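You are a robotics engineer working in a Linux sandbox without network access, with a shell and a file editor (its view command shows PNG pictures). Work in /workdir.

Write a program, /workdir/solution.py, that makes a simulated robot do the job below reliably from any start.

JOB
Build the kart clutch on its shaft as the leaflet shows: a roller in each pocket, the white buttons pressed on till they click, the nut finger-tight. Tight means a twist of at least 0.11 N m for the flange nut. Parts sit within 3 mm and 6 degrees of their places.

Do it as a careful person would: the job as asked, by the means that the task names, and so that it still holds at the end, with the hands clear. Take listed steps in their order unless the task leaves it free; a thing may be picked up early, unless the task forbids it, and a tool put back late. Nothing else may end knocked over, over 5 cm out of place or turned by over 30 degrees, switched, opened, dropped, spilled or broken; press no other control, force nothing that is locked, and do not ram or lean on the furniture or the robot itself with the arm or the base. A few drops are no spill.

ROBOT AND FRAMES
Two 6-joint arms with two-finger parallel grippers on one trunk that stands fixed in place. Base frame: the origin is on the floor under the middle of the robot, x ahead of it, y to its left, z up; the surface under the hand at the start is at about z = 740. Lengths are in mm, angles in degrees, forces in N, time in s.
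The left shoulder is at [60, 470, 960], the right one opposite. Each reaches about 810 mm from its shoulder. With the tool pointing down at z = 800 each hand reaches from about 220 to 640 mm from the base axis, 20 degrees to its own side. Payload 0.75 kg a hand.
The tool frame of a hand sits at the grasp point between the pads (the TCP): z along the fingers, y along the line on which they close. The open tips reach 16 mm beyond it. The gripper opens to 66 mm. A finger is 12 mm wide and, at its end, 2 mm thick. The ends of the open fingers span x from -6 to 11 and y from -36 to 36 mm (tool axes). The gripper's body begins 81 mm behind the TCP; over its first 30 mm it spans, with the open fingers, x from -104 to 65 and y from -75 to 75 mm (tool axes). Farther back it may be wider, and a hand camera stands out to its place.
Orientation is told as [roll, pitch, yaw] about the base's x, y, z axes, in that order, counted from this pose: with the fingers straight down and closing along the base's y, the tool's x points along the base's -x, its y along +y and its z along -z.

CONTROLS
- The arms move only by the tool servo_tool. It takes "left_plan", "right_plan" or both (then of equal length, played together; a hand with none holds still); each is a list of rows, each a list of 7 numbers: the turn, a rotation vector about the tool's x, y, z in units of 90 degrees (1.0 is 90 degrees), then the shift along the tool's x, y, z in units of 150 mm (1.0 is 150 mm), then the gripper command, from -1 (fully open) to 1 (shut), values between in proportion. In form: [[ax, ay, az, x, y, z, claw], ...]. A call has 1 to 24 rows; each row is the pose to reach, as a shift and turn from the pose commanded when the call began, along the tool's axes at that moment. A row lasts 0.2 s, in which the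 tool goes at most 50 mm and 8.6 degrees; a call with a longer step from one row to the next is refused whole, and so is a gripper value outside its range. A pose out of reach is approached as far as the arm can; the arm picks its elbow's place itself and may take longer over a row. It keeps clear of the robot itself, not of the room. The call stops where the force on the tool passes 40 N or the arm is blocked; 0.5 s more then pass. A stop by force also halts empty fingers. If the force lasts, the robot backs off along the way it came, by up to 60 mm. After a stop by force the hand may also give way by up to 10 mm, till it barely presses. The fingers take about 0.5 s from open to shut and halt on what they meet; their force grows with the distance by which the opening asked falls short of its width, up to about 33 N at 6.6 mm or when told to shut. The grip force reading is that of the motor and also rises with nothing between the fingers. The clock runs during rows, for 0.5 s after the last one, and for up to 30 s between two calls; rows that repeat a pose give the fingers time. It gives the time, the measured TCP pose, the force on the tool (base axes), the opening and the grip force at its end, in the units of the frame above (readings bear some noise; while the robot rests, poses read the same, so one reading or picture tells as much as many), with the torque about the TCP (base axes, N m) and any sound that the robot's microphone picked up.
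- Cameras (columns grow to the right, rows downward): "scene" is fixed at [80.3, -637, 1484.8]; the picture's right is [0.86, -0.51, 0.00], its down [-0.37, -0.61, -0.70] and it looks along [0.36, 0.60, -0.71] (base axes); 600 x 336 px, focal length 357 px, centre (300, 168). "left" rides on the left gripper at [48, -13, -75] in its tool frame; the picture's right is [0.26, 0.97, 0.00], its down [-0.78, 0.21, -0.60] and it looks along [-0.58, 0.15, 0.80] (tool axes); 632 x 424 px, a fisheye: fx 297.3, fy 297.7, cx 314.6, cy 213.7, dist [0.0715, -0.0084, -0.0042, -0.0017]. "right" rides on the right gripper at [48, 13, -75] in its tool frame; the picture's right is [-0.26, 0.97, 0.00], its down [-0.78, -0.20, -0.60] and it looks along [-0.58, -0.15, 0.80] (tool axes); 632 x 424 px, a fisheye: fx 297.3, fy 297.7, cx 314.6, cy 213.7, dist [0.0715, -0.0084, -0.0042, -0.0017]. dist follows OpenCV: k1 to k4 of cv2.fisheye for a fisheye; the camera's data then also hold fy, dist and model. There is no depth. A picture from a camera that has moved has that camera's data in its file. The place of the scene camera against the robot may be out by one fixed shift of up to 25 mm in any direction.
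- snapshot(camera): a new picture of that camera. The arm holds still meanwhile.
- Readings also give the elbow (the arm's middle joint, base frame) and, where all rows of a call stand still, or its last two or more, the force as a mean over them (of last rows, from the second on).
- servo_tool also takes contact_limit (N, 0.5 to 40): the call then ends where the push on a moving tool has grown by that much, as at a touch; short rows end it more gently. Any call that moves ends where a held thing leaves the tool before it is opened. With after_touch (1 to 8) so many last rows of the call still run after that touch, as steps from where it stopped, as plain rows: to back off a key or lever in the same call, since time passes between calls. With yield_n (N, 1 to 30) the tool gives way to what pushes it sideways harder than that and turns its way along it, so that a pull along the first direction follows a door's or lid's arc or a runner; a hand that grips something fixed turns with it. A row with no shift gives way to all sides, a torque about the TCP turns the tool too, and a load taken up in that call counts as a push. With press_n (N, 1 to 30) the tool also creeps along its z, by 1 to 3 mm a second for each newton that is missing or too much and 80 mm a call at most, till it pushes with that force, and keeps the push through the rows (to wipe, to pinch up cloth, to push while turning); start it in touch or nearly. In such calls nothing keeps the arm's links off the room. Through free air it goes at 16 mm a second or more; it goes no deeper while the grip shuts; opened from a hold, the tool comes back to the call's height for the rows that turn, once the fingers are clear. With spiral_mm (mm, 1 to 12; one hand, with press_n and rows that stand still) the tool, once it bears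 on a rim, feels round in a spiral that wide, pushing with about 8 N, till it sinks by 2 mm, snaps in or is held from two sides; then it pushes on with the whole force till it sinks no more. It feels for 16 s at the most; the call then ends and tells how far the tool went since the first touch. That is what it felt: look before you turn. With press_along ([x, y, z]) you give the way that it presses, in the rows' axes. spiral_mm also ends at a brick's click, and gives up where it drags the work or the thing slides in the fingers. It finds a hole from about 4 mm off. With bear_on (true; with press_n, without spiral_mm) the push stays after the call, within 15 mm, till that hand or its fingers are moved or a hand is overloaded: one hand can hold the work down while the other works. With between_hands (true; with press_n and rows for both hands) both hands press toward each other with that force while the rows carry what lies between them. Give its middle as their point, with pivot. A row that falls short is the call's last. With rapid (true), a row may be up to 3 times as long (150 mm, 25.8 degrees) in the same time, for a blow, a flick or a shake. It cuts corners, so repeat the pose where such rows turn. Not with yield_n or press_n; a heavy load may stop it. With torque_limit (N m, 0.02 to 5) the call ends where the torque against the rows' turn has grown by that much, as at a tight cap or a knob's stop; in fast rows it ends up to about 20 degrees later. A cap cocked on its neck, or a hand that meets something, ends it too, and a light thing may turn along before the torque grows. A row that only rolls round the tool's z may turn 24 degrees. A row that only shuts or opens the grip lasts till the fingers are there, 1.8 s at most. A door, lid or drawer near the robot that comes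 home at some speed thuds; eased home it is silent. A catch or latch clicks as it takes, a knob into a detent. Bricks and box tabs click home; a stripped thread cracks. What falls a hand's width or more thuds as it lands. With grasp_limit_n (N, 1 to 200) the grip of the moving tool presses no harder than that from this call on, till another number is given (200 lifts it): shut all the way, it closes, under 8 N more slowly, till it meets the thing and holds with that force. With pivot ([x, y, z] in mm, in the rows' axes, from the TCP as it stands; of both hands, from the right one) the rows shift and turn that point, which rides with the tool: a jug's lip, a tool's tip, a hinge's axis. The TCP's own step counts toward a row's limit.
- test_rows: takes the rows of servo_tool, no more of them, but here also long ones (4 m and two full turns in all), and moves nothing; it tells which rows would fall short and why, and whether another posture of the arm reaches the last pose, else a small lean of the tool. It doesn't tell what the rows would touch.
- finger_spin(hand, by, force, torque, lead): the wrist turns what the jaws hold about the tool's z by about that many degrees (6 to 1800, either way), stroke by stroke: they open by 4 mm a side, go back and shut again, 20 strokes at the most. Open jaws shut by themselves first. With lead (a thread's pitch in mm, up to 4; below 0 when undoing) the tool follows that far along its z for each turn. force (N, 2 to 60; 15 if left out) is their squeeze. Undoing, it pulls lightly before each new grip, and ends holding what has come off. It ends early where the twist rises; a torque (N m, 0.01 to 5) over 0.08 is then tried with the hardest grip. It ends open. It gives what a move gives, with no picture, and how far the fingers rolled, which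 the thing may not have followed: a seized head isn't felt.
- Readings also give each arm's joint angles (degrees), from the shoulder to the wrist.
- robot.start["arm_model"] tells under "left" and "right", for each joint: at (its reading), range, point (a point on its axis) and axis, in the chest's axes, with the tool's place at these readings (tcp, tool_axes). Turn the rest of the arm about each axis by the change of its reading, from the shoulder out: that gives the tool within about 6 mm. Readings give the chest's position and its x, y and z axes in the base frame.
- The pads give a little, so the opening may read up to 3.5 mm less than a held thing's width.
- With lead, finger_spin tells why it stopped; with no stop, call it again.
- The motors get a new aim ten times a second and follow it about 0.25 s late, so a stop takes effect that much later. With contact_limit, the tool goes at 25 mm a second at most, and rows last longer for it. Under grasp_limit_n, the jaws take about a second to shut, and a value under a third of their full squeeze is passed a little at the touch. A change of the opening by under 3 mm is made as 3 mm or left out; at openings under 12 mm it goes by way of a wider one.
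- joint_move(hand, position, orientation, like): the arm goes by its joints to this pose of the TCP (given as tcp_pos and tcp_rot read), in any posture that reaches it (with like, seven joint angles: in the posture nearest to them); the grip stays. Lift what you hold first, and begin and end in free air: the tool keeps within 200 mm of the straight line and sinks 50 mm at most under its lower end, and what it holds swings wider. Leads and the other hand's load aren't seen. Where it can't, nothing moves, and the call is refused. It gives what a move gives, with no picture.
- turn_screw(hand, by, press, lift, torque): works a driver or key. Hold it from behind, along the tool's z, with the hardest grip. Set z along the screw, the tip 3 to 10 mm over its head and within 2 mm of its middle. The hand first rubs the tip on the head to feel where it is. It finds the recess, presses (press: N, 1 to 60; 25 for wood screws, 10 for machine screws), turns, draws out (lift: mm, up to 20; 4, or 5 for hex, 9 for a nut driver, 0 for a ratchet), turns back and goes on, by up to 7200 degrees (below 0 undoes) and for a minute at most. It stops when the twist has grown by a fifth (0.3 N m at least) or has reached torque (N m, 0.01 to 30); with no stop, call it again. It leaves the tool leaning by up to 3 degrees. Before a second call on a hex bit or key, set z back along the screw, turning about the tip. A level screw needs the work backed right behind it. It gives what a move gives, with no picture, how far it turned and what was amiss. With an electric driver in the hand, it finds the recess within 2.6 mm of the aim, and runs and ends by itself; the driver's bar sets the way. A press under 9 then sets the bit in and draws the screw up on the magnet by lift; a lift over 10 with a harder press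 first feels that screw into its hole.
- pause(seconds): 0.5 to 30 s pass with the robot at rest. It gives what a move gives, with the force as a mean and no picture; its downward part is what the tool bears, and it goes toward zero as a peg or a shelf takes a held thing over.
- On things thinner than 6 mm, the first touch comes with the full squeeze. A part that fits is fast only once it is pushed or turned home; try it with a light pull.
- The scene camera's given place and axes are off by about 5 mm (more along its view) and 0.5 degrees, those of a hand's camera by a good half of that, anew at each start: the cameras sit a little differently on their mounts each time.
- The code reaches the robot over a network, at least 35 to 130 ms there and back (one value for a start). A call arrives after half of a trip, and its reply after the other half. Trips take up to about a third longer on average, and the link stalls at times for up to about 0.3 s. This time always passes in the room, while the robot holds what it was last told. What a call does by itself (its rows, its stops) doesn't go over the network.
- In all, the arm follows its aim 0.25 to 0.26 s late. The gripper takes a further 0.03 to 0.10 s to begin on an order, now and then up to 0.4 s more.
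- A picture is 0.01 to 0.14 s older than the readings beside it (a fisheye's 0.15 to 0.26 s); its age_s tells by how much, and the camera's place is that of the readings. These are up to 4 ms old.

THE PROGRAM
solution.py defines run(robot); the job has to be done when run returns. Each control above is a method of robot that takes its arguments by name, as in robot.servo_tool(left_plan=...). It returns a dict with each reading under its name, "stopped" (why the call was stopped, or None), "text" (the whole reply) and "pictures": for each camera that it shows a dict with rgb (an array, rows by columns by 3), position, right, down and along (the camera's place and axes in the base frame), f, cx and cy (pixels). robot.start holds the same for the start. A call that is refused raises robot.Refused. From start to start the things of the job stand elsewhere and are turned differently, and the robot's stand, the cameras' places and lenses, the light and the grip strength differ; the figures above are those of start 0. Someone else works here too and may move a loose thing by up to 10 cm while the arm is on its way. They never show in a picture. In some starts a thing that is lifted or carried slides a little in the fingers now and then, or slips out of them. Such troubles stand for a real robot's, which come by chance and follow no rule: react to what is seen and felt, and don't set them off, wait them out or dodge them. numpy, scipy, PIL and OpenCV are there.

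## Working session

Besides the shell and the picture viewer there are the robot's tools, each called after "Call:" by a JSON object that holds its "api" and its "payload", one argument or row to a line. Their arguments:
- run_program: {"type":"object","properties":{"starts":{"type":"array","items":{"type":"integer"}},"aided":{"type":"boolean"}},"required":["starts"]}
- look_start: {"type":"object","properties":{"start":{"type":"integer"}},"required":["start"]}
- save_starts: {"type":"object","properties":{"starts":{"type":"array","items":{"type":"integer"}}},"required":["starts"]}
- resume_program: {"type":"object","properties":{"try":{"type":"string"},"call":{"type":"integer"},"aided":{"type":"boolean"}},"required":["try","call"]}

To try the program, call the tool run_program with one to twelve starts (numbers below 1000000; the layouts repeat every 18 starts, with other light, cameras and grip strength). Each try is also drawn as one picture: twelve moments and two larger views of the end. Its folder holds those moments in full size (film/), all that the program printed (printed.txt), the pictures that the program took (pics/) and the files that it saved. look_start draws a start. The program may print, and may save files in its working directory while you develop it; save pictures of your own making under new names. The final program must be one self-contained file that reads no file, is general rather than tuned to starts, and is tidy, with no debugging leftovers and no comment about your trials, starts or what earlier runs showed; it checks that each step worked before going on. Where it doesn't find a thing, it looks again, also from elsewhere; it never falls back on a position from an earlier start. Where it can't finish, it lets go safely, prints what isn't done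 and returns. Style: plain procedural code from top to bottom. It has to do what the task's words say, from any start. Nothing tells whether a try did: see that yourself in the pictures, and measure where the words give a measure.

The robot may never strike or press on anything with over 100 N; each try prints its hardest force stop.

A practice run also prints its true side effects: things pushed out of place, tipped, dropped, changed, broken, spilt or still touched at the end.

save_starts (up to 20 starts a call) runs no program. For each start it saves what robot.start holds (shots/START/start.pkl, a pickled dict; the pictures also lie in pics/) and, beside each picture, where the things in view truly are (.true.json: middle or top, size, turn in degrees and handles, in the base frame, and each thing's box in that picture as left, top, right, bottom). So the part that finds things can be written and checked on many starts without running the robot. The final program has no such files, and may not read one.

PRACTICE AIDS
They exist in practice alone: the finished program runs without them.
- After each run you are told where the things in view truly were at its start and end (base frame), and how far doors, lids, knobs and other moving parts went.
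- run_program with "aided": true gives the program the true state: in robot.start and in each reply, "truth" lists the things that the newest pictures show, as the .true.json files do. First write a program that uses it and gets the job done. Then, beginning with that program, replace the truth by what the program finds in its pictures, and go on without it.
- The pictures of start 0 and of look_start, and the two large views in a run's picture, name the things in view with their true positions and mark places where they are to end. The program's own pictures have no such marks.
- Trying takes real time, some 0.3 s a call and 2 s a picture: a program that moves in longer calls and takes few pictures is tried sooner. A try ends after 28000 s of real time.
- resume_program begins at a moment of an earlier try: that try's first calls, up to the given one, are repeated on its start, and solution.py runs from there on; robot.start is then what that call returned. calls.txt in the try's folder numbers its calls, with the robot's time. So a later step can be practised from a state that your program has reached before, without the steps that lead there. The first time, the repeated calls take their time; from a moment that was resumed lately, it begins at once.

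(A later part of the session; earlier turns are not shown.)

```bash
cd /workdir && cat src/70_handling.py
```

```text
# ---------------------------------------------------------------- getting about

MASS = {'spacer': 0.04, 'fixed sheave': 0.35, 'idler': 0.04, 'sliding sheave': 0.3, 'ramp plate': 0.2}


def held_pose(hand):
    """Position and axes of the part in a hand."""
    (tip, tool), grip = pose(hand), HELD[hand]['grip']
    turn = tool @ grip['turn'].T
    return tip - turn @ grip['place'], turn


def in_tool(hand, points=np.zeros(3)):
    """Points of the held part in the tool frame."""
    grip = HELD[hand]['grip']
    return (points - grip['place']) @ grip['turn']


def room_at(hand, q, heights):
    """How high the hand and what it holds are over a height map."""
    points = [HAND_BODY, both_fingers(ARM[hand]['width'])]
    points += [in_tool(hand, hull_of(HELD[hand]['kind']))] if HELD[hand] else []
    tip, tool = true_tool(hand, q)
    return room_under(heights, tip + np.vstack(points) @ tool.T)


def raised(hand, q, by):
    """Joint readings with the finger tips straight higher; the tool tilts where the arm is too short."""
    tip, tool = true_tool(hand, q)
    upper = joints_for(hand, tip + by * UP, tool)
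    if not strain(upper) < strain(q) + 0.15 or not np.isfinite(strain(upper)):
        upper = nudged(hand, q, FINGER_TIP, by * UP, joints=(0, 1, 2))
    return np.clip(upper, JOINT_LOW, JOINT_HIGH)


def withdraw(robot, hand):
    """Go straight up until the hand and what it holds are over everything near."""
    heights, path = cv2.dilate(height_maps(HELD[hand])[1], disc(8)), [ARM[hand]['q']]
    while room_at(hand, path[-1], heights) < 8 and len(path) < 16:
        path.append(raised(hand, path[-1], 8))
    follow(robot, hand, path[1:], 0.25, False)


def travel(robot, hand, goal):
    """Go to these joint readings over whatever stands between, and over loose parts wherever they may be."""
    if np.abs(ARM[OTHER[hand]]['q'] - PARK[OTHER[hand]]).max() > 8 and goal is not PARK[hand]:
        travel(robot, OTHER[hand], PARK[OTHER[hand]])
    if ARM[hand]['astray']:
        reset_aim(robot, hand)
    tallest = max([KINDS[kind][2] for kind in KINDS if not fitted(kind)], default=0)
    heights = np.maximum(height_maps(HELD[hand])[1], TABLE + tallest - 6)
    out, back = [ARM[hand]['q']], [goal]
    for _ in range(30):
        rooms = [room_at(hand, q, heights) for q in np.linspace(out[-1], back[-1], 24)]
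        if min(rooms) > 14:
            break
        lower = min(out, back, key=lambda path: true_tool(hand, path[-1])[0][2])
        lower = out if rooms[0] <= 14 else back if rooms[-1] <= 14 else lower
        lower.append(raised(hand, lower[-1], 16))
    follow(robot, hand, out[1:] + back[::-1])


def look_at(robot, hand, target, distance, slant):
    """A picture of a point from this far, about `slant` degrees off the vertical."""
    turns = np.array([tool_turn(facing, lean) for facing in range(0, 360, 15) for lean in range(-20, 55, 10)])
    place = mount(hand)[0]
    ray = unit(FINGER_TIP + [14, 0, 0] - place)
    positions = target - turns @ (place + distance * ray)
    costs = pose_costs(hand, positions, turns, np.full(len(turns), 66), 0, height_maps())
    costs += ((np.degrees(np.arccos(-turns[:, 2] @ ray)) - slant) / 12) ** 2
    costs += np.abs(rough_joints(hand, positions, turns) - ARM[hand]['q']).max(1) / 150
    if not np.isfinite(costs.min()):
        raise RuntimeError('the %s hand has no place to look from' % hand)
    ARM[hand]['claw'] = -1.0
    travel(robot, hand, joints_for(hand, positions[costs.argmin()], turns[costs.argmin()]))
    return look(robot, hand)


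def nearer_hand(point):
    return min(HANDS, key=lambda hand: gap(point, SHOULDER[hand]))


def off_by(hand, point, goal):
    tip, tool = pose(hand)
    return goal - tip - tool @ point


def bring(robot, hand, point, goal, level, upright=1.5):
    """Nudge a point of the tool through free air until it is within these distances of a goal."""
    for k in range(7):
        error = off_by(hand, point, goal)
        if np.hypot(error[0], error[1]) < level + 0.1 * k and abs(error[2]) < upright:
            break
        if k and bearing(hand) > 10:
            raise RuntimeError('the %s hand bears on something' % hand)
        tip, tool = pose(hand)
        if np.linalg.norm(error) > 4:
            q = joints_for(hand, tip + error, tool)
        else:
            q = nudged(hand, ARM[hand]['q'], point, error, joints=(3, 4, 5))
            if abs(true_tool(hand, q)[0][2] - tip[2] - error[2]) > 0.7 * upright:
                q = nudged(hand, ARM[hand]['q'], point, error)
        follow(robot, hand, [q])
    dbg('bring', k, off_by(hand, point, goal))
    if gap(off_by(hand, point, goal), (0, 0)) > 3.5:
        raise RuntimeError('the %s hand is held off its place' % hand)


def slide(robot, hand, point, goal, turn=None):
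    """Move a point of the tool slowly along a straight line, the tool keeping near a turn."""
    tool, error = pose(hand)[1], off_by(hand, point, goal)
    turn = tool if turn is None else turn
    if np.linalg.norm(error) < 14 and np.linalg.norm(rotvec(turn @ tool.T)) < 2:
        path = [nudged(hand, ARM[hand]['q'], point, error)]
    else:
        path = [joints_for(hand, goal - share * error - turn @ point, turn) for share in (0.75, 0.5, 0.25, 0)]
    return follow(robot, hand, path, 0.1, False)


def arc(hand, point, centre, turn, angle):
    """Joint readings that turn the tool about the vertical from a turn on, a point of it staying at a centre."""
    turns = [rot_z(part) @ turn for part in np.linspace(0, angle, int(abs(angle) / 10) + 2)[1:]]
    return np.array([joints_for(hand, centre - turn @ point, turn) for turn in turns])


# ---------------------------------------------------------------- taking and leaving parts

def viewpoint(hand, position, turn, maps):
    """Joint readings a little back from a tool pose, and an opening, with which the camera sees what it would grip."""
    places = np.array([position - back * turn[:, 2] + up * UP for back, up in ((32, 14), (20, 24), (0, 32), (0, 25))])
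    for width in (50, 30):
        costs = pose_costs(hand, places, np.array([turn] * 4), np.full(4, width + 6), 0, maps) + [0, 0.5, 1, 3]
        if np.isfinite(costs.min()):
            return joints_for(hand, places[costs.argmin()], turn), width
    return joints_for(hand, places[-1], turn), 30


def tell_ends(view, button, position, turn):
    """Fit a lying button both ways round, and tell its open end from its cap."""
    ends = sorted([turn, turn @ rot_x(180)], key=lambda turn: (view['eye'] - position) @ turn[:, 2])
    fits = [fit_pose([view], 'button', position, turn, 3 * LEVEL, [15 * UP], tinted=True) for turn in ends]
    fits = [fit_pose([view], 'button', position, turn, 0.6 * LEVEL) for position, turn, _ in fits]
    depth = hole_depth(view, *fits[0][:2])
    dbg('  hole', depth, fits[0][2], fits[1][2])
    trust, button['trust'] = button.get('trust', 0.01), 0.04
    if depth is None or 0.1 < depth < 0.5:
        return max(fits, key=lambda fit: fit[2] + trust * fit[1][:, 2] @ button['turn'][:, 2])
    return fits[int(depth < 0.3)]


def sight(view, thing, leeway):
    """Measure a part in a close picture; tells whether it lies within some mm of where it was thought to."""
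    kind, place, stray = thing['kind'], thing['position'], thing.pop('stray', False)
    yaws = {'button': (0, 90, 180, 270), 'roller': (0, 90), 'sliding sheave': (0, 60), 'ramp plate': (0, 60)}
    poses = [(place, rot_z(yaw) @ thing['turn']) for yaw in ([0] if tumbled(thing) else yaws.get(kind, [0]))]
    others = [(position, turn) for position, turn in postures(kind, middle_of(thing), True)
              if stray and (abs(tilt_of(turn) - tilt_of(thing['turn'])) > 45 or abs(position[2] - place[2]) > 4)]
    fits = [fit_pose([view], kind, position, turn, (16 if is_lying(turn) else 8) * LEVEL,
                     twists_for(kind, turn, 48 if is_lying(turn) else 32), tinted=kind in ROLLING)
            for position, turn in poses + others]
    position, turn, support = fits[np.argmax([fit[2] * (1.1 if k < len(poses) else 1) for k, fit in enumerate(fits)])]
    if support < 0.35 and gap(place, WORK['axis']) < 6:
        position, _, support = fit_pose([view], kind, place, turn, [*4 * LEVEL, 3 * UP], 22 * LEVEL, 0.02)
    dbg('  fits', np.round([100 * fit[2] for fit in fits]))
    if support < (0.15 if kind in ROLLING else 0.3) or likeness(view, kind, position, turn) < 0.05:
        dbg('sight failed', kind, position - place, support, likeness(view, kind, position, turn))
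        thing.update(lost=not thing['fitted'])
        WORK['mistaken'] += [] if 'grip' in thing else [place]
        raise RuntimeError('the %s is not where it was' % kind)
    if kind == 'button' and is_lying(turn):
        position, turn, support = tell_ends(view, thing, position, turn)
    shifted, turned = np.linalg.norm(position - place), np.linalg.norm(rotvec(turn @ thing['turn'].T))
    dbg('sight', kind, position - place, turned, tilt_of(turn), support, likeness(view, kind, position, turn))
    thing.update(position=position, turn=turn)
    return shifted < leeway and turned < 6 + leeway


def note_grip(view, position, turn):
    """Keep how the part lies in the hand that took this picture."""
    thing = HELD[view['hand']]
    thing['grip'] = dict(thing['grip'], place=(view['tip'] - position) @ turn, turn=turn.T @ view['tool'])


def reach(robot, hand, thing, grip):
    """Bring the open fingers down on a part; tells whether it lay so that this grip could be taken."""
    q, width = viewpoint(hand, *tool_for(grip, thing['position'], thing['turn']), height_maps(thing))
    ARM[hand]['claw'] = 1 - width / 33
    travel(robot, hand, q)
    if not sight(look(robot, hand), thing, 1.3 if 'snug' in grip else 6):
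        return False
    position, turn = tool_for(grip, thing['position'], thing['turn'])
    tips = position + turn @ FINGER_TIP
    above = max(top_of(thing) + 6 - tips[2], 10) * UP
    ARM[hand]['claw'] = 1 - (grip['width'] + SLACK + 1) / 33
    follow(robot, hand, [joints_for(hand, position + above, turn)], 0.3)
    bring(robot, hand, FINGER_TIP, tips + above, 1.2, 4)
    for _ in range(3):
        if abs(off_by(hand, FINGER_TIP, tips)[2]) > 0.9:
            slide(robot, hand, FINGER_TIP, tips)
    dbg('down', off_by(hand, FINGER_TIP, tips), ARM[hand]['force'])
    if off_by(hand, FINGER_TIP, tips)[2] < -4.5:
        raise RuntimeError('the fingers met something over the %s' % thing['kind'])
    return True


def take(robot, hand, thing, grip):
    """Shut the fingers on a part, and measure how it lies in them."""
    width = set_grip(robot, hand, 0)
    dbg('gripped', width)
    if not -5 < width - grip['width'] < 2.5 and (not grip['risk'] or width < 8):
        set_grip(robot, hand, max(width, grip['width']) + SLACK)
        thing['stray'] = gap(thing['position'], WORK['axis']) > 25
        raise RuntimeError('the grip on the %s missed' % thing['kind'])
    view = look(robot, hand)
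    across = unit(at_height(view['tool'][:, 1], 0))
    middle = thing['position'] + across * ((view['tip'] + view['tool'] @ FINGER_TIP - thing['position']) @ across)
    position, turn, support = fit_pose([view], thing['kind'], middle, thing['turn'],
                                       [0.7 * across, 4 * np.cross(UP, across)],
                                       twists_for(thing['kind'], thing['turn'], 10), 0.04, thing['kind'] in ROLLING)
    dbg('in hand', (position - middle) @ np.array([np.cross(across, UP), across, UP]).T, support)
    HELD[hand], LOAD[hand], thing['grip'] = thing, MASS.get(thing['kind'], 0.0), grip
    note_grip(view, position, turn)


def check_grip(view):
    """Measure again how the part lies in the hand; tells whether it has stayed as it was."""
    hand = view['hand']
    (position, turn), (x, y, z), kind = held_pose(hand), view['tool'].T, HELD[hand]['kind']
    doubt = [2 * x, y, 3.5 * z] if kind in ROLLING else [0.7 * x, 0.7 * y]
    fits = [fit_pose([view], kind, position, turn, shifts, twists, 0.03, kind == 'roller')
            for shifts, twists in ((doubt, []), ([7 * x, y, 7 * z], []), ([7 * x, y, 7 * z], [16 * y]))]
    best = np.argmax([fit[2] for fit in fits] / np.array([1, 1.25, 1.6 if kind in ROLLING else 1.35]))
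    dbg('regrip', best, (fits[0][0] - position) @ view['tool'], (fits[best][0] - position) @ view['tool'], rotvec(fits[2][1] @ turn.T) @ y, np.round([100 * fit[2] for fit in fits]))
    found = fits[best][2] > (0.15 if kind == 'roller' else 0.3)
    if found:
        note_grip(view, *fits[best][:2])
    if not found or best and kind in ('nut', 'button'):
        raise RuntimeError('the %s has shifted too far in the fingers' % kind)
    return best == 0


def without_held(view):
    position, turn = held_pose(view['hand'])
    return masked(view, position + hull_of(HELD[view['hand']]['kind']) @ turn.T)


def hover(robot, hand, position, turn):
    """Carry the held part to a pose in the air; gives a picture in which its place in the hand is known."""
    travel(robot, hand, joints_for(hand, *tool_for(HELD[hand]['grip'], position, turn)))
    for _ in range(3):
        view = look(robot, hand)
        if check_grip(view):
            break
        q = joints_for(hand, *tool_for(HELD[hand]['grip'], position, turn))
        if not np.isfinite(strain(q)):
            raise RuntimeError('the %s has turned too far in the fingers' % HELD[hand]['kind'])
        follow(robot, hand, [q], 0.2)
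    return view


def feel_round(robot, hand, point, radius):
    """Circle with a light push, so that a part finds its way past the edge it rests on."""
    q = ARM[hand]['q']
    path = [nudged(hand, q, point, radius * heading(angle) - 3 * UP, radius * heading(2 * angle)[1])
            for angle in range(0, 450, 45)]
    follow(robot, hand, path + [nudged(hand, q, point, -3 * UP)], 0.08, False)


def work_down(robot, hand, point, goal, edges, leeway):
    """Lower a point of the held part past edges at these heights over a goal; gives the height that is left."""
    turn, radii, stalls, lifts = pose(hand)[1], [3, 4, 5, 6], 0, 0
    for _ in range(60):
        left = -off_by(hand, point, goal)[2]
        if left < 1:
            break
        step = np.clip(min([left - edge for edge in edges if edge < left + 3] + [left]) + 2, 5.5, 13)
        slide(robot, hand, point, goal + max(left - step, -2) * UP, turn)
        error = off_by(hand, point, goal)
        dbg('sink', left, step, error, ARM[hand]['force'])
        stalls = stalls + 1 if left + error[2] < 1.5 else 0
        if stalls <= (0 if bearing(hand) > 3.5 else 2) and bearing(hand) < 14:
            continue
        if -error[2] < leeway or not radii:
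            break
        stalls = 0
        if lifts < 3 and gap(error, (0, 0)) > 1.6 and any(abs(error[2] + edge) < 2.5 for edge in edges):
            lifts += 1
            slide(robot, hand, point, goal + (6 - error[2]) * UP, turn)
            bring(robot, hand, point, goal + (4 - error[2]) * UP, 0.8, 2)
            continue
        feel_round(robot, hand, point, radii.pop(0))
        dbg('felt', off_by(hand, point, goal), ARM[hand]['force'])
        if off_by(hand, point, goal)[2] - error[2] > 1.8:
            goal = goal - 0.7 * at_height(off_by(hand, point, goal), 0)
    return -off_by(hand, point, goal)[2]


def let_go(robot, hand):
    thing = HELD[hand]
    rest(robot, hand)
    thing['position'], thing['turn'] = held_pose(hand)
    LOAD[hand], HELD[hand] = 0.0, None
    set_grip(robot, hand, ARM[hand]['width'] + SLACK + 2)
    withdraw(robot, hand)


def put_down(robot, hand, position, turn):
    """Set the held part on the bench."""
    thing = HELD[hand]
    kind, stray = thing['kind'], tumbled(thing)
    travel(robot, hand, joints_for(hand, *tool_for(thing['grip'], position + 18 * UP, turn)))
    work_down(robot, hand, in_tool(hand), position - 0.5 * UP, [], 25)
    dbg('put down', off_by(hand, in_tool(hand), position))
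    let_go(robot, hand)
    tilt = min(TILTS.get(kind, [0]), key=lambda tilt: abs(tilt - tilt_of(thing['turn'])))
    yaw = azimuth(thing['turn'][:, 2] if tilt % 180 else thing['turn'][:, 0])
    position, turn = rest_pose(kind, at_height(middle_of(thing), TABLE), rot_z(yaw) @ rot_y(tilt))
    thing.update(position=position, turn=turn, stray=stray)


def free_hands(robot):
    """After a setback: lift both hands clear, and put down what they hold."""
    for hand in HANDS:
        rest(robot, hand)
        if HELD[hand] and (HELD[hand]['fitted'] or HELD[hand].get('started')):
            let_go(robot, hand)
        withdraw(robot, hand)
        if HELD[hand]:
            thing, maps = HELD[hand], height_maps(HELD[hand])
            stops = bench_stops(thing, (thing if tumbled(thing) else resting(thing))['turn'], maps)
            costs = grip_costs([thing['grip']], stops, 25, maps)[HANDS.index(hand), :, 0]
            put_down(robot, hand, *stops[costs.argmin()])


def without_clutch(views):
    built = WORK['axis'] + np.vstack([circle(52, z)[:, 0] for z in (40, 110)])
    return [masked(view, built) for view in views] if fitted('fixed sheave') else views


def seek(robot, kind):
    """Look for parts that went missing: round where they were, then over the whole bench."""
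    places = [thing['position'] for thing in THINGS if thing['lost']]
    THINGS[:] = [thing for thing in THINGS if not thing['lost']]
    for place in places:
        targets = [at_height(place, TABLE) + 50 * heading(angle) for angle in (0, 120, 240)]
        views = [look_at(robot, nearer_hand(place), target, 300, 15) for target in targets]
        find_parts(without_clutch(views), place, stray=True)
    for swing in (7, -6, 0):
        if loose(kind):
            break
        for hand in HANDS:
            travel(robot, hand, PARK[hand])
        views = without_clutch(survey(robot, swing))
        WORK['mistaken'] = WORK['mistaken'] if swing else []
        THINGS[:] = [thing for thing in THINGS if thing['fitted']]
        find_parts(views, stray=True)
    if not loose(kind):
        raise LookupError('no %s is to be seen' % kind)
```

```bash
cd /workdir && cat src/80_rings.py src/85_pockets.py src/90_run.py
```

```text
# ---------------------------------------------------------------- parts that go on the shaft

# The heights over the bench at which a part's foot meets an edge on its way down, and its seat.
STAGES = {'spacer': (126, 112, 30), 'fixed sheave': (126, 112, 40), 'idler': (126, 112, 98, 52),
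          'sliding sheave': (126, 112, 98, 66), 'ramp plate': (126, 112, 108, 98), 'washer': (126, 114),
          'nut': (126, 119)}
NUT_PITCH, NUT_TORQUE = 1.5, 0.22


def fit_on_shaft(views, thing, seat):
    """The pose along the shaft at which a part lies best on these pictures, and its support."""
    kind, turn = thing['kind'], rot_z(azimuth(thing['turn'][:, 0]))
    fits = [fit_pose(views, kind, seat + z * UP, turn, [*1.5 * LEVEL, 5 * UP], twists_for(kind, turn, 30), 0.03)
            for z in range(0, int(SHAFT_TOP) + 6 - STAGES[kind][-1], 8)]
    scores = [support + 0.2 * likeness(views[0], kind, position, turn) for position, turn, support in fits]
    position, turn, support = fits[np.argmax(scores + 0.03 * np.eye(len(fits))[0])]
    if position[2] > seat[2] + 4:
        position, _, support = fit_pose(views, kind, position, turn, [*3 * LEVEL, 5 * UP], 22 * LEVEL, 0.02)
    dbg('on shaft', kind, position - seat, support, np.round(100 * np.array(scores)))
    return position, turn, support


def check_on_shaft(robot, hand, thing):
    """Look along the shaft for a part, and from lower down if in doubt; tells whether it is on its seat."""
    seat, views = WORK['axis'] + STAGES[thing['kind']][-1] * UP, []
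    for slant in (38, 62):
        views.append(look_at(robot, hand, seat + 12 * UP, 170, slant))
        position, turn, support = fit_on_shaft(views, thing, seat)
        if support > 0.3 and position[2] < seat[2] + 2.5:
            break
    thing.update(position=position, turn=turn, lost=support <= 0.3)
    seated = support > 0.3 and position[2] < seat[2] + 4
    if seated:
        thing.update({'started': True} if thing['kind'] == 'nut' else {'position': seat, 'fitted': True})
    return seated


def thread_on(robot, hand, seat):
    """Lower the held ring over the shaft to its seat."""
    thing, axis = HELD[hand], WORK['axis']
    stages = np.array(STAGES[thing['kind']])
    hover(robot, hand, axis + (SHAFT_TOP + 10) * UP, seat[1])
    bring(robot, hand, in_tool(hand), axis + (SHAFT_TOP + 6) * UP, 0.9, 2.5)
    left = work_down(robot, hand, in_tool(hand), seat[0], stages - stages[-1], 4.5)
    if left + stages[-1] > SHAFT_TOP - 4.5:
        raise RuntimeError('the %s does not go over the shaft' % thing['kind'])
    let_go(robot, hand)
    if not check_on_shaft(robot, hand, thing):
        raise RuntimeError('the %s is not down on its seat' % thing['kind'])


def start_nut(robot, hand, seat):
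    """Set the held nut on the top of the thread."""
    top = WORK['axis'] + (SHAFT_TOP - 1) * UP
    hover(robot, hand, top + 10 * UP, seat[1])
    bring(robot, hand, in_tool(hand), top + 6 * UP, 0.6, 2)
    work_down(robot, hand, in_tool(hand), top - 4 * UP, [4], 9)
    feel_round(robot, hand, in_tool(hand), 2)
    dbg('nut on', held_pose(hand)[0] - top, ARM[hand]['force'])
    if gap(held_pose(hand)[0], top) > 4.5:
        raise RuntimeError('the nut does not sit on the thread')


def twist_nut(robot, hand, centre, turn, stroke):
    """Turn the held nut by one stroke; tells whether the twist stopped it again and again."""
    done, halts = 0, 0
    while halts < 3:
        step = min(stroke - done, 30) if halts else stroke - done
        ran = follow(robot, hand, arc(hand, in_tool(hand), centre - 1 * UP, rot_z(-done) @ turn, -step), 0.9, False,
                     torque_limit=NUT_TORQUE)
        if ran and done + step > stroke - 1:
            return False
        before, done = done, -rotvec(pose(hand)[1] @ turn.T)[2]
        halts = 0 if ran else halts + 1 if done - before < 15 else 1
        dbg('halt', done, ARM[hand]['width'], robot.last[hand + '_ft_torque'])
    return True


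def screw_on(robot, hand, seat):
    """Start the held nut on the thread and turn it, stroke by stroke, until it is tight."""
    nut = HELD[hand]
    if not nut.get('started'):
        start_nut(robot, hand, seat)
    foot, turn = in_tool(hand), tool_for(nut['grip'], *seat)[1]
    centre = (held_pose(hand)[0] + at_height(WORK['axis'], held_pose(hand)[0][2])) / 2
    nut.update(started=True, position=centre.copy())
    lowest = centre[2] - 6 if seat[0][2] == TABLE + STAGES['nut'][-1] else TABLE + STAGES['nut'][-1]
    stroke = 120 if np.isfinite(strain(arc(hand, foot, centre, turn, -120))).all() else 60
    for _ in range(2200 // stroke):
        tight = twist_nut(robot, hand, centre, turn, stroke)
        dbg('stroke', off_by(hand, foot, centre), ARM[hand]['force'], robot.last[hand + '_ft_torque'], ARM[hand]['width'])
        if tight:
            break
        HELD[hand] = None
        set_grip(robot, hand, 29)
        centre[2] = max(centre[2] - stroke / 360 * NUT_PITCH, lowest)
        follow(robot, hand, arc(hand, foot, centre, rot_z(-stroke) @ turn, stroke), 1.4, False)
        bring(robot, hand, foot, centre, 1.2, 1.2)
        if set_grip(robot, hand, 0) > 21.5:
            centre[2], lowest = centre[2] + 1.2, lowest + 1.2
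        HELD[hand] = nut
    let_go(robot, hand)
    seated = check_on_shaft(robot, hand, nut)
    nut.update(fitted=seated and tight, started=seated or tight)
    if not nut['fitted']:
        raise RuntimeError('the nut has not run down tight')


# ---------------------------------------------------------------- rollers and buttons

# radius and height on the sliding sheave of a part's middle, and the angles at which there is a place for it
SHEAVE_PLACES = {'roller': (POCKET_RADIUS, 21.0, POCKETS), 'button': (POST_RADIUS, 34.0, POSTS)}
ROLLER_DROP, PIN_LENGTH, HARDEST_PRESS = 3.0, 10.0, 37.0


def sheave():
    """The fitted sliding sheave, or one that stands for it until then."""
    to_come = {'position': WORK['axis'] + STAGES['sliding sheave'][-1] * UP, 'turn': np.eye(3)}
    return (fitted('sliding sheave') + [to_come])[0]


def sheave_place(kind, angle):
    radius, z, _ = SHEAVE_PLACES[kind]
    return sheave()['position'] + sheave()['turn'] @ (radius * heading(angle) + z * UP)


def move_sheave(position, turn):
    """Note a new pose of the sheave and of what sits on it."""
    sheave().update(position=position, turn=turn)
    for thing in fitted('roller') + fitted('button'):
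        thing['position'] = sheave_place(thing['kind'], thing['angle'])


def seats_for(kind):
    """The poses in which the next part of a kind may be fitted."""
    turn = sheave()['turn']
    started = [(thing['position'], thing['turn']) for thing in loose(kind) if thing.get('started')]
    if started:
        return started
    if kind in STAGES:
        yaws = range(0, 360, 120 if kind == 'ramp plate' else 15)
        return [(WORK['axis'] + STAGES[kind][-1] * UP, turn @ rot_z(yaw)) for yaw in yaws]
    angles = [angle for angle in SHEAVE_PLACES[kind][2] if all(angle != thing['angle'] for thing in fitted(kind))]
    if kind == 'roller':
        return [(sheave_place(kind, angle) + ROLLER_DROP * UP, turn @ lying(angle + side) @ rot_z(roll))
                for angle in angles for side in (90, -90) for roll in range(0, 360, 10)]
    return [(sheave_place(kind, angle), rot_z(yaw)) for angle in angles for yaw in range(0, 360, 10)]


def sight_sheave(view, angle):
    """Measure the sheave, which may have turned by up to this angle."""
    seat = WORK['axis'] + STAGES['sliding sheave'][-1] * UP
    position, turn, support = fit_pose([view], 'sliding sheave', seat, sheave()['turn'], 3.5 * LEVEL, [angle * UP], 0.02)
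    dbg('sheave', position - seat, rotvec(turn @ sheave()['turn'].T)[2], support)
    if support > 0.3:
        move_sheave(position, turn)


def in_pocket(view, angle, expected):
    """Whether a picture shows a roller lying in the pocket at this angle."""
    place, turn = sheave_place('roller', angle), sheave()['turn'] @ lying(angle + 90)
    if likeness(view, 'roller', place, turn) < (0.15 if expected else 0.4):
        return False
    position = fit_pose([view], 'roller', place, turn, 8 * LEVEL, [30 * UP], 0.04, True)[0]
    dbg('pocket', angle, (position - place) @ turn, likeness(view, 'roller', place, turn))
    return gap(position, place) < 6


def inspect_sheave(robot):
    """Look down on the sheave, and note how it stands and which pockets hold a roller."""
    expected, full = {thing['angle'] for thing in fitted('roller')}, set()
    for aside in (0, 40, -40):
        view = look_at(robot, nearer_hand(WORK['axis']), sheave()['position'] + [0, aside, 22], 190, 8)
        sight_sheave(view, 50)
        full |= {angle for angle in POCKETS if in_pocket(view, angle, angle in expected)}
        if full >= expected:
            break
    THINGS[:] = [thing for thing in THINGS if thing['kind'] != 'roller' or not thing['fitted']]
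    THINGS.extend({'kind': 'roller', 'position': sheave_place('roller', angle), 'turn': lying(0), 'angle': angle,
                   'fitted': True, 'lost': False} for angle in full)


def hover_over_sheave(robot, hand, seat, rise):
    """Bring the held part over its place on the sheave, and give that place as measured from there."""
    thing = HELD[hand]
    kind = thing['kind']
    thing['angle'] = min(SHEAVE_PLACES[kind][2], key=lambda angle: gap(sheave_place(kind, angle), seat[0]))
    sight_sheave(without_held(hover(robot, hand, seat[0] + rise * UP, seat[1])), 5)
    return sheave_place(kind, thing['angle'])


def lay_roller(robot, hand, seat):
    roller = HELD[hand]
    goal = hover_over_sheave(robot, hand, seat, 17) + ROLLER_DROP * UP
    bring(robot, hand, in_tool(hand), goal + 12 * UP, 0.9, 3)
    if work_down(robot, hand, in_tool(hand), goal, [7], 3.5) > 4.5:
        raise RuntimeError('the roller does not go into its pocket')
    let_go(robot, hand)
    roller['fitted'] = True
    inspect_sheave(robot)
    if all(thing['angle'] != roller['angle'] for thing in fitted('roller')):
        raise RuntimeError('the roller is not in its pocket')


def clicked():
    return any('snap' in sound or 'click' in sound for sound in HEARD)


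def press_home(robot, hand, point):
    """Push harder and harder until a click is heard, or the point sinks as it does beside a pin."""
    q, force, start = ARM[hand]['q'], 0.0, -off_by(hand, point, np.zeros(3))
    while not clicked() and ARM[hand]['force'][2] < HARDEST_PRESS and force < 70:
        force += np.clip(0.6 * (HARDEST_PRESS + 1.5 - ARM[hand]['force'][2]), 1, 4)
        if not bear_down(robot, hand, point, q, force) or off_by(hand, point, start)[2] > 11.5:
            break
        dbg('press', force, off_by(hand, point, start), ARM[hand]['force'])
    bear_down(robot, hand, point, q, 0)


def on_pin(robot, hand, seat):
    """Lower the held button onto its pin; tells whether it went on."""
    goal = hover_over_sheave(robot, hand, seat, 18) + foot_of('button') * UP
    foot = in_tool(hand, foot_of('button') * UP)
    bring(robot, hand, foot, goal + (PIN_LENGTH + 4) * UP, 0.6, 1.5)
    HEARD.clear()
    left = work_down(robot, hand, foot, goal - 1 * UP, [PIN_LENGTH + 1], 5)
    sight_sheave(without_held(look(robot, hand)), 15)
    dbg('on pin', left, off_by(hand, foot, sheave_place('button', HELD[hand]['angle']) + foot_of('button') * UP))
    return left < 5.5 and gap(held_pose(hand)[0], sheave_place('button', HELD[hand]['angle'])) < 5.5


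def seat_button(robot, hand, seat):
    """Put the held button on its pin and press it until it clicks."""
    button = HELD[hand]
    if not on_pin(robot, hand, seat):
        withdraw(robot, hand)
        if not on_pin(robot, hand, seat):
            raise RuntimeError('the button does not go on its pin')
    press_home(robot, hand, in_tool(hand, foot_of('button') * UP))
    if not clicked():
        raise RuntimeError('the button does not click')
    button['fitted'] = True
    let_go(robot, hand)
    button.update(position=sheave_place('button', button['angle']), turn=np.eye(3))
    inspect_sheave(robot)


def ease_of_seats(kind, angle):
    """The cost of the best free seat, were the sheave turned by this angle."""
    position, turn, part = sheave()['position'], sheave()['turn'], resting(loose(kind)[0])
    move_sheave(position, rot_z(angle) @ turn)
    cost = seat_costs(part, final_grips(part), seats_for(kind), height_maps()).min()
    move_sheave(position, turn)
    return cost


def turn_sheave(robot, kind):
    """Turn the sheave by its hub if that brings a free seat into easy reach."""
    now = ease_of_seats(kind, 0)
    if now < 2:
        return
    hub, maps = sheave(), height_maps(sheave())
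    grips, poses = final_grips(hub), [(hub['position'], hub['turn'])]
    costs = {angle: twist_costs(grips, poses, angle, maps) + taking_costs(hub, grips, maps)
             for angle in (-90, -60, -30, 30, 60, 90)}
    totals = {angle: min(ease_of_seats(kind, angle), 20) + 0.2 * costs[angle].min() for angle in costs}
    angle = min(totals, key=totals.get)
    dbg('turn sheave', now, totals)
    if totals[angle] > now - 0.5:
        return
    plan = best_plan(costs[angle], grips, poses, 'turn')
    hand = plan['hand']
    if reach(robot, hand, hub, plan['grip']):
        take(robot, hand, hub, plan['grip'])
        LOAD[hand] = 0.0
        follow(robot, hand, arc(hand, in_tool(hand), held_pose(hand)[0], pose(hand)[1], angle), 0.6, False)
        let_go(robot, hand)
        move_sheave(poses[0][0], rot_z(azimuth(hub['turn'][:, 0])))
    inspect_sheave(robot)


# ---------------------------------------------------------------- the job

ORDER = ['spacer', 'fixed sheave', 'idler', 'sliding sheave', 'roller', 'button', 'ramp plate', 'washer', 'nut']
FITTERS = {'roller': lay_roller, 'button': seat_button, 'nut': screw_on}


def get_bearings(robot):
    """Calibrate the arms and map the bench; tells whether that worked."""
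    views = []
    for swing in (0, 7, -6):
        views += survey(robot, swing)
        if calibrate(views) and find_bench(views):
            map_ground()
            find_parts(views)
            return True
    return False


def carry_out(robot, thing, plan):
    """Take a part and bring it to its goal; a tool pose at which that goes wrong is shunned from then on."""
    hand, grip = plan['hand'], plan['grip']
    dbg('==', thing['kind'], hand, plan['cost'], plan['move'], lean_of(thing['turn'] @ grip['turn']), lean_of(plan['goal'][1] @ grip['turn']))
    if not np.isfinite(plan['cost']):
        thing['lost'] = True
        WORK['beyond reach'] += 1
        raise (LookupError if WORK['beyond reach'] > 2 else RuntimeError)('the %s is beyond reach' % thing['kind'])
    WORK['failed'].append((hand, *tool_for(grip, thing['position'], thing['turn'])))
    if reach(robot, hand, thing, grip):
        take(robot, hand, thing, grip)
        WORK['failed'][-1] = (hand, *tool_for(grip, *plan['goal']))
        if plan['move'] == 'fit':
            FITTERS.get(thing['kind'], thread_on)(robot, hand, plan['goal'])
        else:
            put_down(robot, hand, *plan['goal'])
    WORK['failed'].pop()


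def advance(robot, kind):
    """Make one move toward fitting the next part of a kind."""
    if not loose(kind) or any(thing['lost'] for thing in THINGS):
        seek(robot, kind)
    if kind in ('fixed sheave', 'sliding sheave'):
        for thing in THINGS:
            if thing['kind'] != kind and not thing['fitted'] and thing.get('shifts', 0) < 10 and in_shadow(thing):
                thing['shifts'] = thing.get('shifts', 0) + 1
                plan = plan_move(thing, seats_for(thing['kind']), detour=True)
                if np.isfinite(plan['cost']):
                    return carry_out(robot, thing, plan)
    if kind in SHEAVE_PLACES:
        turn_sheave(robot, kind)
    seats = seats_for(kind)
    thing = min(loose(kind), key=lambda thing: (not tumbled(thing), plan_direct(thing, seats)['cost']))
    carry_out(robot, thing, plan_move(thing, seats))


def still_to_fit():
    return [kind for kind in ORDER for _ in range(KINDS[kind][0] - len(fitted(kind)))]


def recover(robot):
    """After a setback: get the hands clear, and see how the open clutch stands."""
    free_hands(robot)
    shafted = [thing for thing in THINGS if on_shaft(thing) and not thing['fitted']]
    for thing in shafted:
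        check_on_shaft(robot, nearer_hand(WORK['axis']), thing)
    if fitted('sliding sheave') and not fitted('ramp plate') and not shafted:
        inspect_sheave(robot)


def build(robot):
    """Fit the parts in their order, trying again after setbacks."""
    fewest, setbacks, moves, upset = len(still_to_fit()), 0, 0, False
    while setbacks < 9 and moves < 30:
        try:
            if upset:
                recover(robot)
            upset = False
            if not still_to_fit() or setbacks > 6:
                break
            advance(robot, still_to_fit()[0])
        except (RuntimeError, robot.Refused) as setback:
            print('setback:', setback)
            dbg('SETBACK', setback)
            setbacks, upset = setbacks + 1, True
        except LookupError as loss:
            print(loss)
            break
        moves += 1
        if len(still_to_fit()) < fewest:
            fewest, setbacks, moves = len(still_to_fit()), 0, 0


def stand_down(robot):
    """Set down whatever a hand still holds, and park both arms."""
    for hand in HANDS:
        if HELD[hand]:
            work_down(robot, hand, in_tool(hand), at_height(held_pose(hand)[0], TABLE), [], np.inf)
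            let_go(robot, hand)
        withdraw(robot, hand)
    for hand in HANDS:
        travel(robot, hand, PARK[hand])


def run(robot):
    wake_arms(robot)
    try:
        if get_bearings(robot):
            build(robot)
            stand_down(robot)
    except (RuntimeError, robot.Refused) as setback:
        print('setback:', setback)
    print('not done: ' + ', '.join(still_to_fit()) if still_to_fit() else 'the clutch is built')
```

```bash
cd /workdir && cat /tmp/a.py; cat dev/spy.py dev/full.py dev/lib.py dev/x13.py; ls runs | tail -40; ls runs/031_start36 | head -30; ls runs/032_start0
```

```text
exec(open('/workdir/dev/lib.py').read())
ims=[]
for d in sorted(glob.glob('runs/031_start*')):
    V=load_run(d,0,60); S=pickle.load(open(d+'/s60.pkl','rb')); W=S['WORK']; grid=level_grid(BENCH_LOW,BENCH_HIGH,TABLE,MAP_STEP); P=grid[W['leaflet']>0]
    best=None
    for v in V:
        # blue blob nearest the leaflet's foot, on a plane sloping 54 degrees
        x0=np.percentile(P[:,0],1); yc=np.median(P[:,1]); U,S_=np.meshgrid(np.arange(260,-260,-1.),np.arange(200,-40,-1.))
        G=np.dstack([x0+S_*np.cos(np.radians(54)),yc+U,TABLE+S_*np.sin(np.radians(54))]); px=project(v,G); im=sample(v['rgb'],px); ok=sample(v['clear'],px,cv2.INTER_NEAREST)
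        f=im.astype(float); blue=((f[...,2]>1.35*f[...,0])&(f[...,2]>50)&(ok>0)).astype(np.float32); sc=cv2.blur(blue,(45,45)); k=np.unravel_index(sc.argmax(),sc.shape)
        score=sc.max()/np.linalg.norm(v['eye']-G[k])**0.5
        if best is None or score>best[0]: best=(score,np.pad(im,((60,60),(60,60),(0,0)))[k[0]:k[0]+120,k[1]:k[1]+120])
    ims.append(cv2.resize(best[1],None,fx=1.6,fy=1.6,interpolation=cv2.INTER_CUBIC))
a=tile(ims,6)
l1=cv2.imread('runs/032_start0/leaf1.png')[...,::-1]; l2=cv2.imread('runs/032_start0/leaf2.png')[...,::-1]
c1=cv2.resize(l1[235:345,315:425][::-1,::-1],None,fx=5,fy=5,interpolation=cv2.INTER_CUBIC); c2=cv2.resize(l2[240:320,300:380][::-1,::-1],(550,550),interpolation=cv2.INTER_CUBIC)
save('/tmp/a.png',tile([a,np.hstack([c1,c2])],1)[:384*1+550+166][np.r_[0:384,550:1100]])

# ---- dev harness
import pickle, time, os, glob
cv2.setNumThreads(1)
np.set_printoptions(precision=1,suppress=True,linewidth=200)
_LOG=open('dbg.txt','w'); ROBOT=[None]
def dbg(*a):
    print(ROBOT[0].n if ROBOT[0] else '',*['%.2f'%x if isinstance(x,(float,np.floating)) else x for x in a],file=_LOG,flush=True)
def lean_of(R): return '%d/%d'%(wrap(azimuth(R[:,1])-90),np.degrees(np.arctan2(-R[2,0],-R[2,2])))
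class Spy:
    def __init__(s,robot,n=0): s.r=robot; s.start=robot.start; s.n=n; s.log=[]; s.Refused=robot.Refused; ROBOT[0]=s
    def __getattr__(s,k):
        f=getattr(s.r,k)
        def g(**kw):
            r=f(**kw); s.n+=1; s.last=r
            if k!='snapshot':
                s.log.append((s.n,k,kw,{a:b for a,b in r.items() if a not in('pictures','truth')},{h:ARM[h].get('aim') for h in HANDS},dict(LOAD)))
                extra=[l for l in r['text'].split('\n') if not l.startswith(('stops so far','left_','right_','t:','chest','left joints','right joints'))]
                if r['stopped'] or extra: dbg('  !!',k,r['stopped'],' | '.join(extra)[:330])
            return r
        return g
_look=look
def look(robot,hand):
    v=_look(robot,hand); v['call']=robot.n; H=HELD[hand]
    pickle.dump(dict(hand=hand,q=v['q'],width=v['width'],rgb=v['rgb'],truth=robot.last.get('truth'),call=robot.n,load=LOAD[hand],
        held=H and (H['kind'],)+held_pose(hand)),open('v%03d.pkl'%robot.n,'wb'))
    return v
STATE=('ARM','WORK','THINGS','HELD','LOAD')
def keep(robot):
    pickle.dump({k:globals()[k] for k in STATE},open('s%d.pkl'%robot.n,'wb')); pickle.dump(ARM,open('arm.pkl','wb'))
def recall(robot):
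    """find the saved state that belongs to this resumed moment"""
    t,q=robot.start['t'],np.r_[robot.start['left_tcp_pos'],robot.start['right_tcp_pos']]
    best=None
    for f in glob.glob('/workdir/runs/%s_start*/s%d.pkl'%RESUME):
        S=pickle.load(open(f,'rb')); e=np.abs(np.r_[forward('left',S['ARM']['left']['q'])[0],forward('right',S['ARM']['right']['q'])[0]]-q).max()
        if best is None or e<best[0]: best=(e,S)
    globals().update(best[1]); dbg('recalled',best[0]); take_readings(robot.start)

import traceback
_run=run; _advance=advance
def now(robot): return robot.log[-1][3]['t'] if robot.log else 0
def advance(robot,kind):
    keep(robot); t=time.process_time(); n=len(still_to_fit()); _advance(robot,kind)
    if len(still_to_fit())<n: dbg('## done',kind,'cpu %.0f'%(time.process_time()-t),'t',now(robot))
def run(robot):
    robot=Spy(robot)
    try: _run(robot)
    except Exception as e: dbg(traceback.format_exc()); print('CRASH',repr(e)[:200])
    finally: pickle.dump(robot.log,open('log.pkl','wb')); keep(robot)
import glob, pickle, sys, time
for f in sorted(glob.glob('/workdir/src/[1-8]*.py')): exec(compile(open(f).read(),f,'exec'))
def dbg(*a): print(*a)
np.set_printoptions(precision=2,suppress=True,linewidth=170)
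def oldview(f):
    p=pickle.load(open(f,'rb')); h=p['h']
    if 'lens' not in ARM[h]: learn_lens(h,{'pictures':{h:p},h+'_tcp_rot':p['rot'],h+'_tcp_pos':p['tcp']})
    v=dict(hand=h,q=p['q'],rgb=p['rgb'],width=p['width'],name=f.split('/')[-1][:-4])
    v['clear']=cv2.erode((blur(p['rgb'].max(2),2)>8).astype(np.uint8),disc(4))
    return locate(v)
def showcal():
    for h in HANDS: print(h,{k:np.round(ARM[h][k],2).tolist() for k in TERMS})
def save(name,im): cv2.imwrite(name,np.clip(im,0,255).astype(np.uint8)[...,::-1] if im.ndim==3 else np.clip(im,0,255).astype(np.uint8))
def tile(ims,cols):
    H=max(i.shape[0] for i in ims); W=max(i.shape[1] for i in ims)
    ims=[np.pad(i,((0,H-i.shape[0]),(0,W-i.shape[1]),(0,0))) for i in ims]
    while len(ims)%cols: ims.append(np.zeros_like(ims[0]))
    return np.vstack([np.hstack(ims[i:i+cols]) for i in range(0,len(ims),cols)])
def rays_of(view,uv):
    L=ARM[view['hand']]['lens']; xy=(np.asarray(uv,float).reshape(-1,2)-L['centre'])/L['focal']; rd=np.linalg.norm(xy,axis=1)
    th=np.linspace(0,1.4,2000); t=np.interp(rd,th*np.polyval(np.r_[L['dist'][::-1],1],th**2),th)
    return np.c_[xy*(np.sin(t)/np.maximum(rd,1e-9))[:,None],np.cos(t)]@view['axes'].T
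def gam(im,g=0.7): return 255*(np.clip(im,0,255)/255.)**g
def rect_h(v,c,z,half,s=6):
    a=np.arange(-half*s,half*s+1)/s; X,Y=np.meshgrid(a,a,indexing='ij')
    return sample(v['rgb'],project(v,np.dstack([c[0]+X,c[1]+Y,z+0*X])),cv2.INTER_CUBIC).astype(np.float32)
def rect_v(v,c,z0,z1,half,s=6,ticks=True):
    side=unit(np.cross(UP,at_height(c,0)-at_height(v['eye'],0)))
    Z,U=np.meshgrid(np.arange(z1*s,z0*s,-1)/s,np.arange(-half*s,half*s+1)/s,indexing='ij')
    im=np.ascontiguousarray(gam(sample(v['rgb'],project(v,at_height(c,0)+U[...,None]*side+Z[...,None]*UP),cv2.INTER_CUBIC)).astype(np.uint8))
    for z in range(int(z0),int(z1)):
        if z%5==0: cv2.line(im,(0,int((z1-z)*s)),(8,int((z1-z)*s)),(0,0,255),1); cv2.putText(im,str(z-740),(9,int((z1-z)*s)+4),0,0.35,(0,0,255),1)
    for u in range(-half,half+1):
        cv2.line(im,((u+half)*s,0),((u+half)*s,9 if u%5==0 else 4),(0,0,255),1)
    return im
def circ(c,r,z,n=90):
    a=np.linspace(0,2*np.pi,n,endpoint=False); return np.c_[c[0]+r*np.cos(a),c[1]+r*np.sin(a),np.full(n,z)]
def draw(v,curves,box,s=4,g=0.7):
    x0,y0,x1,y1=box; im=np.ascontiguousarray(cv2.resize(gam(v['rgb'][y0:y1,x0:x1],g).astype(np.uint8),None,fx=s,fy=s,interpolation=cv2.INTER_CUBIC))
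    for P in curves:
        for p in (project(v,P)-[x0,y0]+0.5)*s-0.5: cv2.circle(im,(int(round(p[0])),int(round(p[1]))),1,(255,0,0),-1)
    return im
def around(v,P,half):
    u=project(v,np.array(P,float)).round().astype(int); x0=int(np.clip(u[0]-half,0,632-2*half)); y0=int(np.clip(u[1]-half,0,424-2*half)); return (x0,y0,x0+2*half,y0+2*half)
def old4(n,h):
    p=pickle.load(open('/workdir/runs/004_start0/'+n+'.pkl','rb')); R=Rotation.from_euler('xyz',p['rot'],degrees=True).as_matrix()@TOOL_DOWN
    v=dict(hand=h,q=inverse(h,np.array(p['tcp']),R),rgb=p['rgb'],width=p['width'],name=n); v['clear']=np.ones((424,632),np.uint8); return locate(v)
def rect_l(v,c,yaw,z,u0,u1,w,s=10,g=0.8):
    U,W=np.meshgrid(np.arange(u0*s,u1*s+1)/s,np.arange(-w*s,w*s+1)/s)
    P=at_height(c,z)+U[...,None]*heading(yaw)+W[...,None]*heading(yaw-90)
    im=np.ascontiguousarray(gam(sample(v['rgb'],project(v,P),cv2.INTER_CUBIC),g).astype(np.uint8))
    for u in range(int(u0),int(u1)+1):
        x=int((u-u0)*s); cv2.line(im,(x,0),(x,8 if u%5==0 else 4),(0,0,255),1)
        if u%10==0: cv2.putText(im,str(u),(x-6,20),0,0.35,(0,0,255),1)
    for u in range(-w,w+1): cv2.line(im,(0,int((u+w)*s)),(8 if u%5==0 else 4,int((u+w)*s)),(0,0,255),1)
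    return im
def load_run(d,lo=0,hi=9999):
    ARM.update(pickle.load(open(d+'/arm.pkl','rb'))); out=[]
    for f in sorted(glob.glob(d+'/v*.pkl')):
        if lo<=int(f.split('/v')[-1][:-4])<=hi: out.append(load_view(f))
    return sorted(out,key=lambda v:v['call'])
def load_view(f):
    v=pickle.load(open(f,'rb')); LOAD[v['hand']]=v.get('load',0); locate(v); LOAD[v['hand']]=0; v['clear']=clear_of_fingers(v); return v
SURV=['runs/011_start0','runs/011_start1']+['runs/013_start%d'%s for s in (2,3,22,5,6,7,8,9,10,11,12,13)]
def truths(V):
    T={}
    for v in V:
        for t in v['truth'] or []: T[t['name'],tuple(t['centre'])]=t
    return list(T.values())
def overlay(v,kind,p,R,half=70,s=4):
    o=outline_of(kind,(v['eye']-p)@R); P=o[:,0]@R.T+p; return draw(v,[P],around(v,P.mean(0),half),s)
def lying(yaw): return rot_z(yaw)@rot_y(90)


def run(robot):
    robot=Spy(robot); wake_arms(robot); get_bearings(robot)
    grid=level_grid(BENCH_LOW,BENCH_HIGH,TABLE,MAP_STEP); P=grid[WORK['leaflet']>0]
    x0=P[:,0].min(); front=P[P[:,0]<x0+40]; print(x0,front[:,1].min(),front[:,1].max())
    y=front[:,1].min()
    for k,(dy,dist) in enumerate([(60,170),(60,135),(160,170)]):
        try:
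            v=look_at(robot,'right',np.array([x0+38,y+dy,790.]),dist,52); cv2.imwrite('leaf%d.png'%k,v['rgb'][...,::-1])
        except RuntimeError as e: print(e)
027_start20
027_start5
027_start9
028_start11
028_start29
028_start47
028_start65
029_start38
029_start42
029_start44
029_start46
029_start49
029_start50
029_start51
029_start52
029_start53
029_start55
030_start101
030_start119
030_start39
030_start43
030_start60
030_start62
030_start66
030_start71
030_start73
030_start83
031_start137
031_start24
031_start28
031_start36
031_start41
031_start45
031_start56
031_start57
031_start58
031_start61
031_start67
031_start84
032_start0
arm.pkl
calls.txt
dbg.txt
film
film.png
log.pkl
pics
printed.txt
s113.pkl
s145.pkl
s188.pkl
s219.pkl
s245.pkl
s268.pkl
s290.pkl
s313.pkl
s338.pkl
s362.pkl
s397.pkl
s407.pkl
s421.pkl
s440.pkl
s443.pkl
s478.pkl
s493.pkl
s527.pkl
s560.pkl
s582.pkl
s60.pkl
s600.pkl
calls.txt
dbg.txt
film
film.png
leaf0.png
leaf1.png
leaf2.png
pics
printed.txt
solution.py
v008.pkl
v011.pkl
v015.pkl
v018.pkl
v021.pkl
v025.pkl
v028.pkl
v031.pkl
v036.pkl
v039.pkl
v043.pkl
v046.pkl
v049.pkl
v053.pkl
v056.pkl
v059.pkl
v063.pkl
v066.pkl
v069.pkl
```

```bash
cd /workdir && sed -i "s#S=pickle.load(open(d+'/s60.pkl','rb'))#S=pickle.load(open(min(glob.glob(d+'/s*.pkl'),key=lambda f:int(f.split('/s')[-1][:-4])),'rb'))#" /tmp/a.py && rm -f /tmp/a.png && python3 /tmp/a.py; ls -la /tmp/a.png
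```

```text
-rw-r--r-- 1 agent agent 1127476 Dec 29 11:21 /tmp/a.png
```

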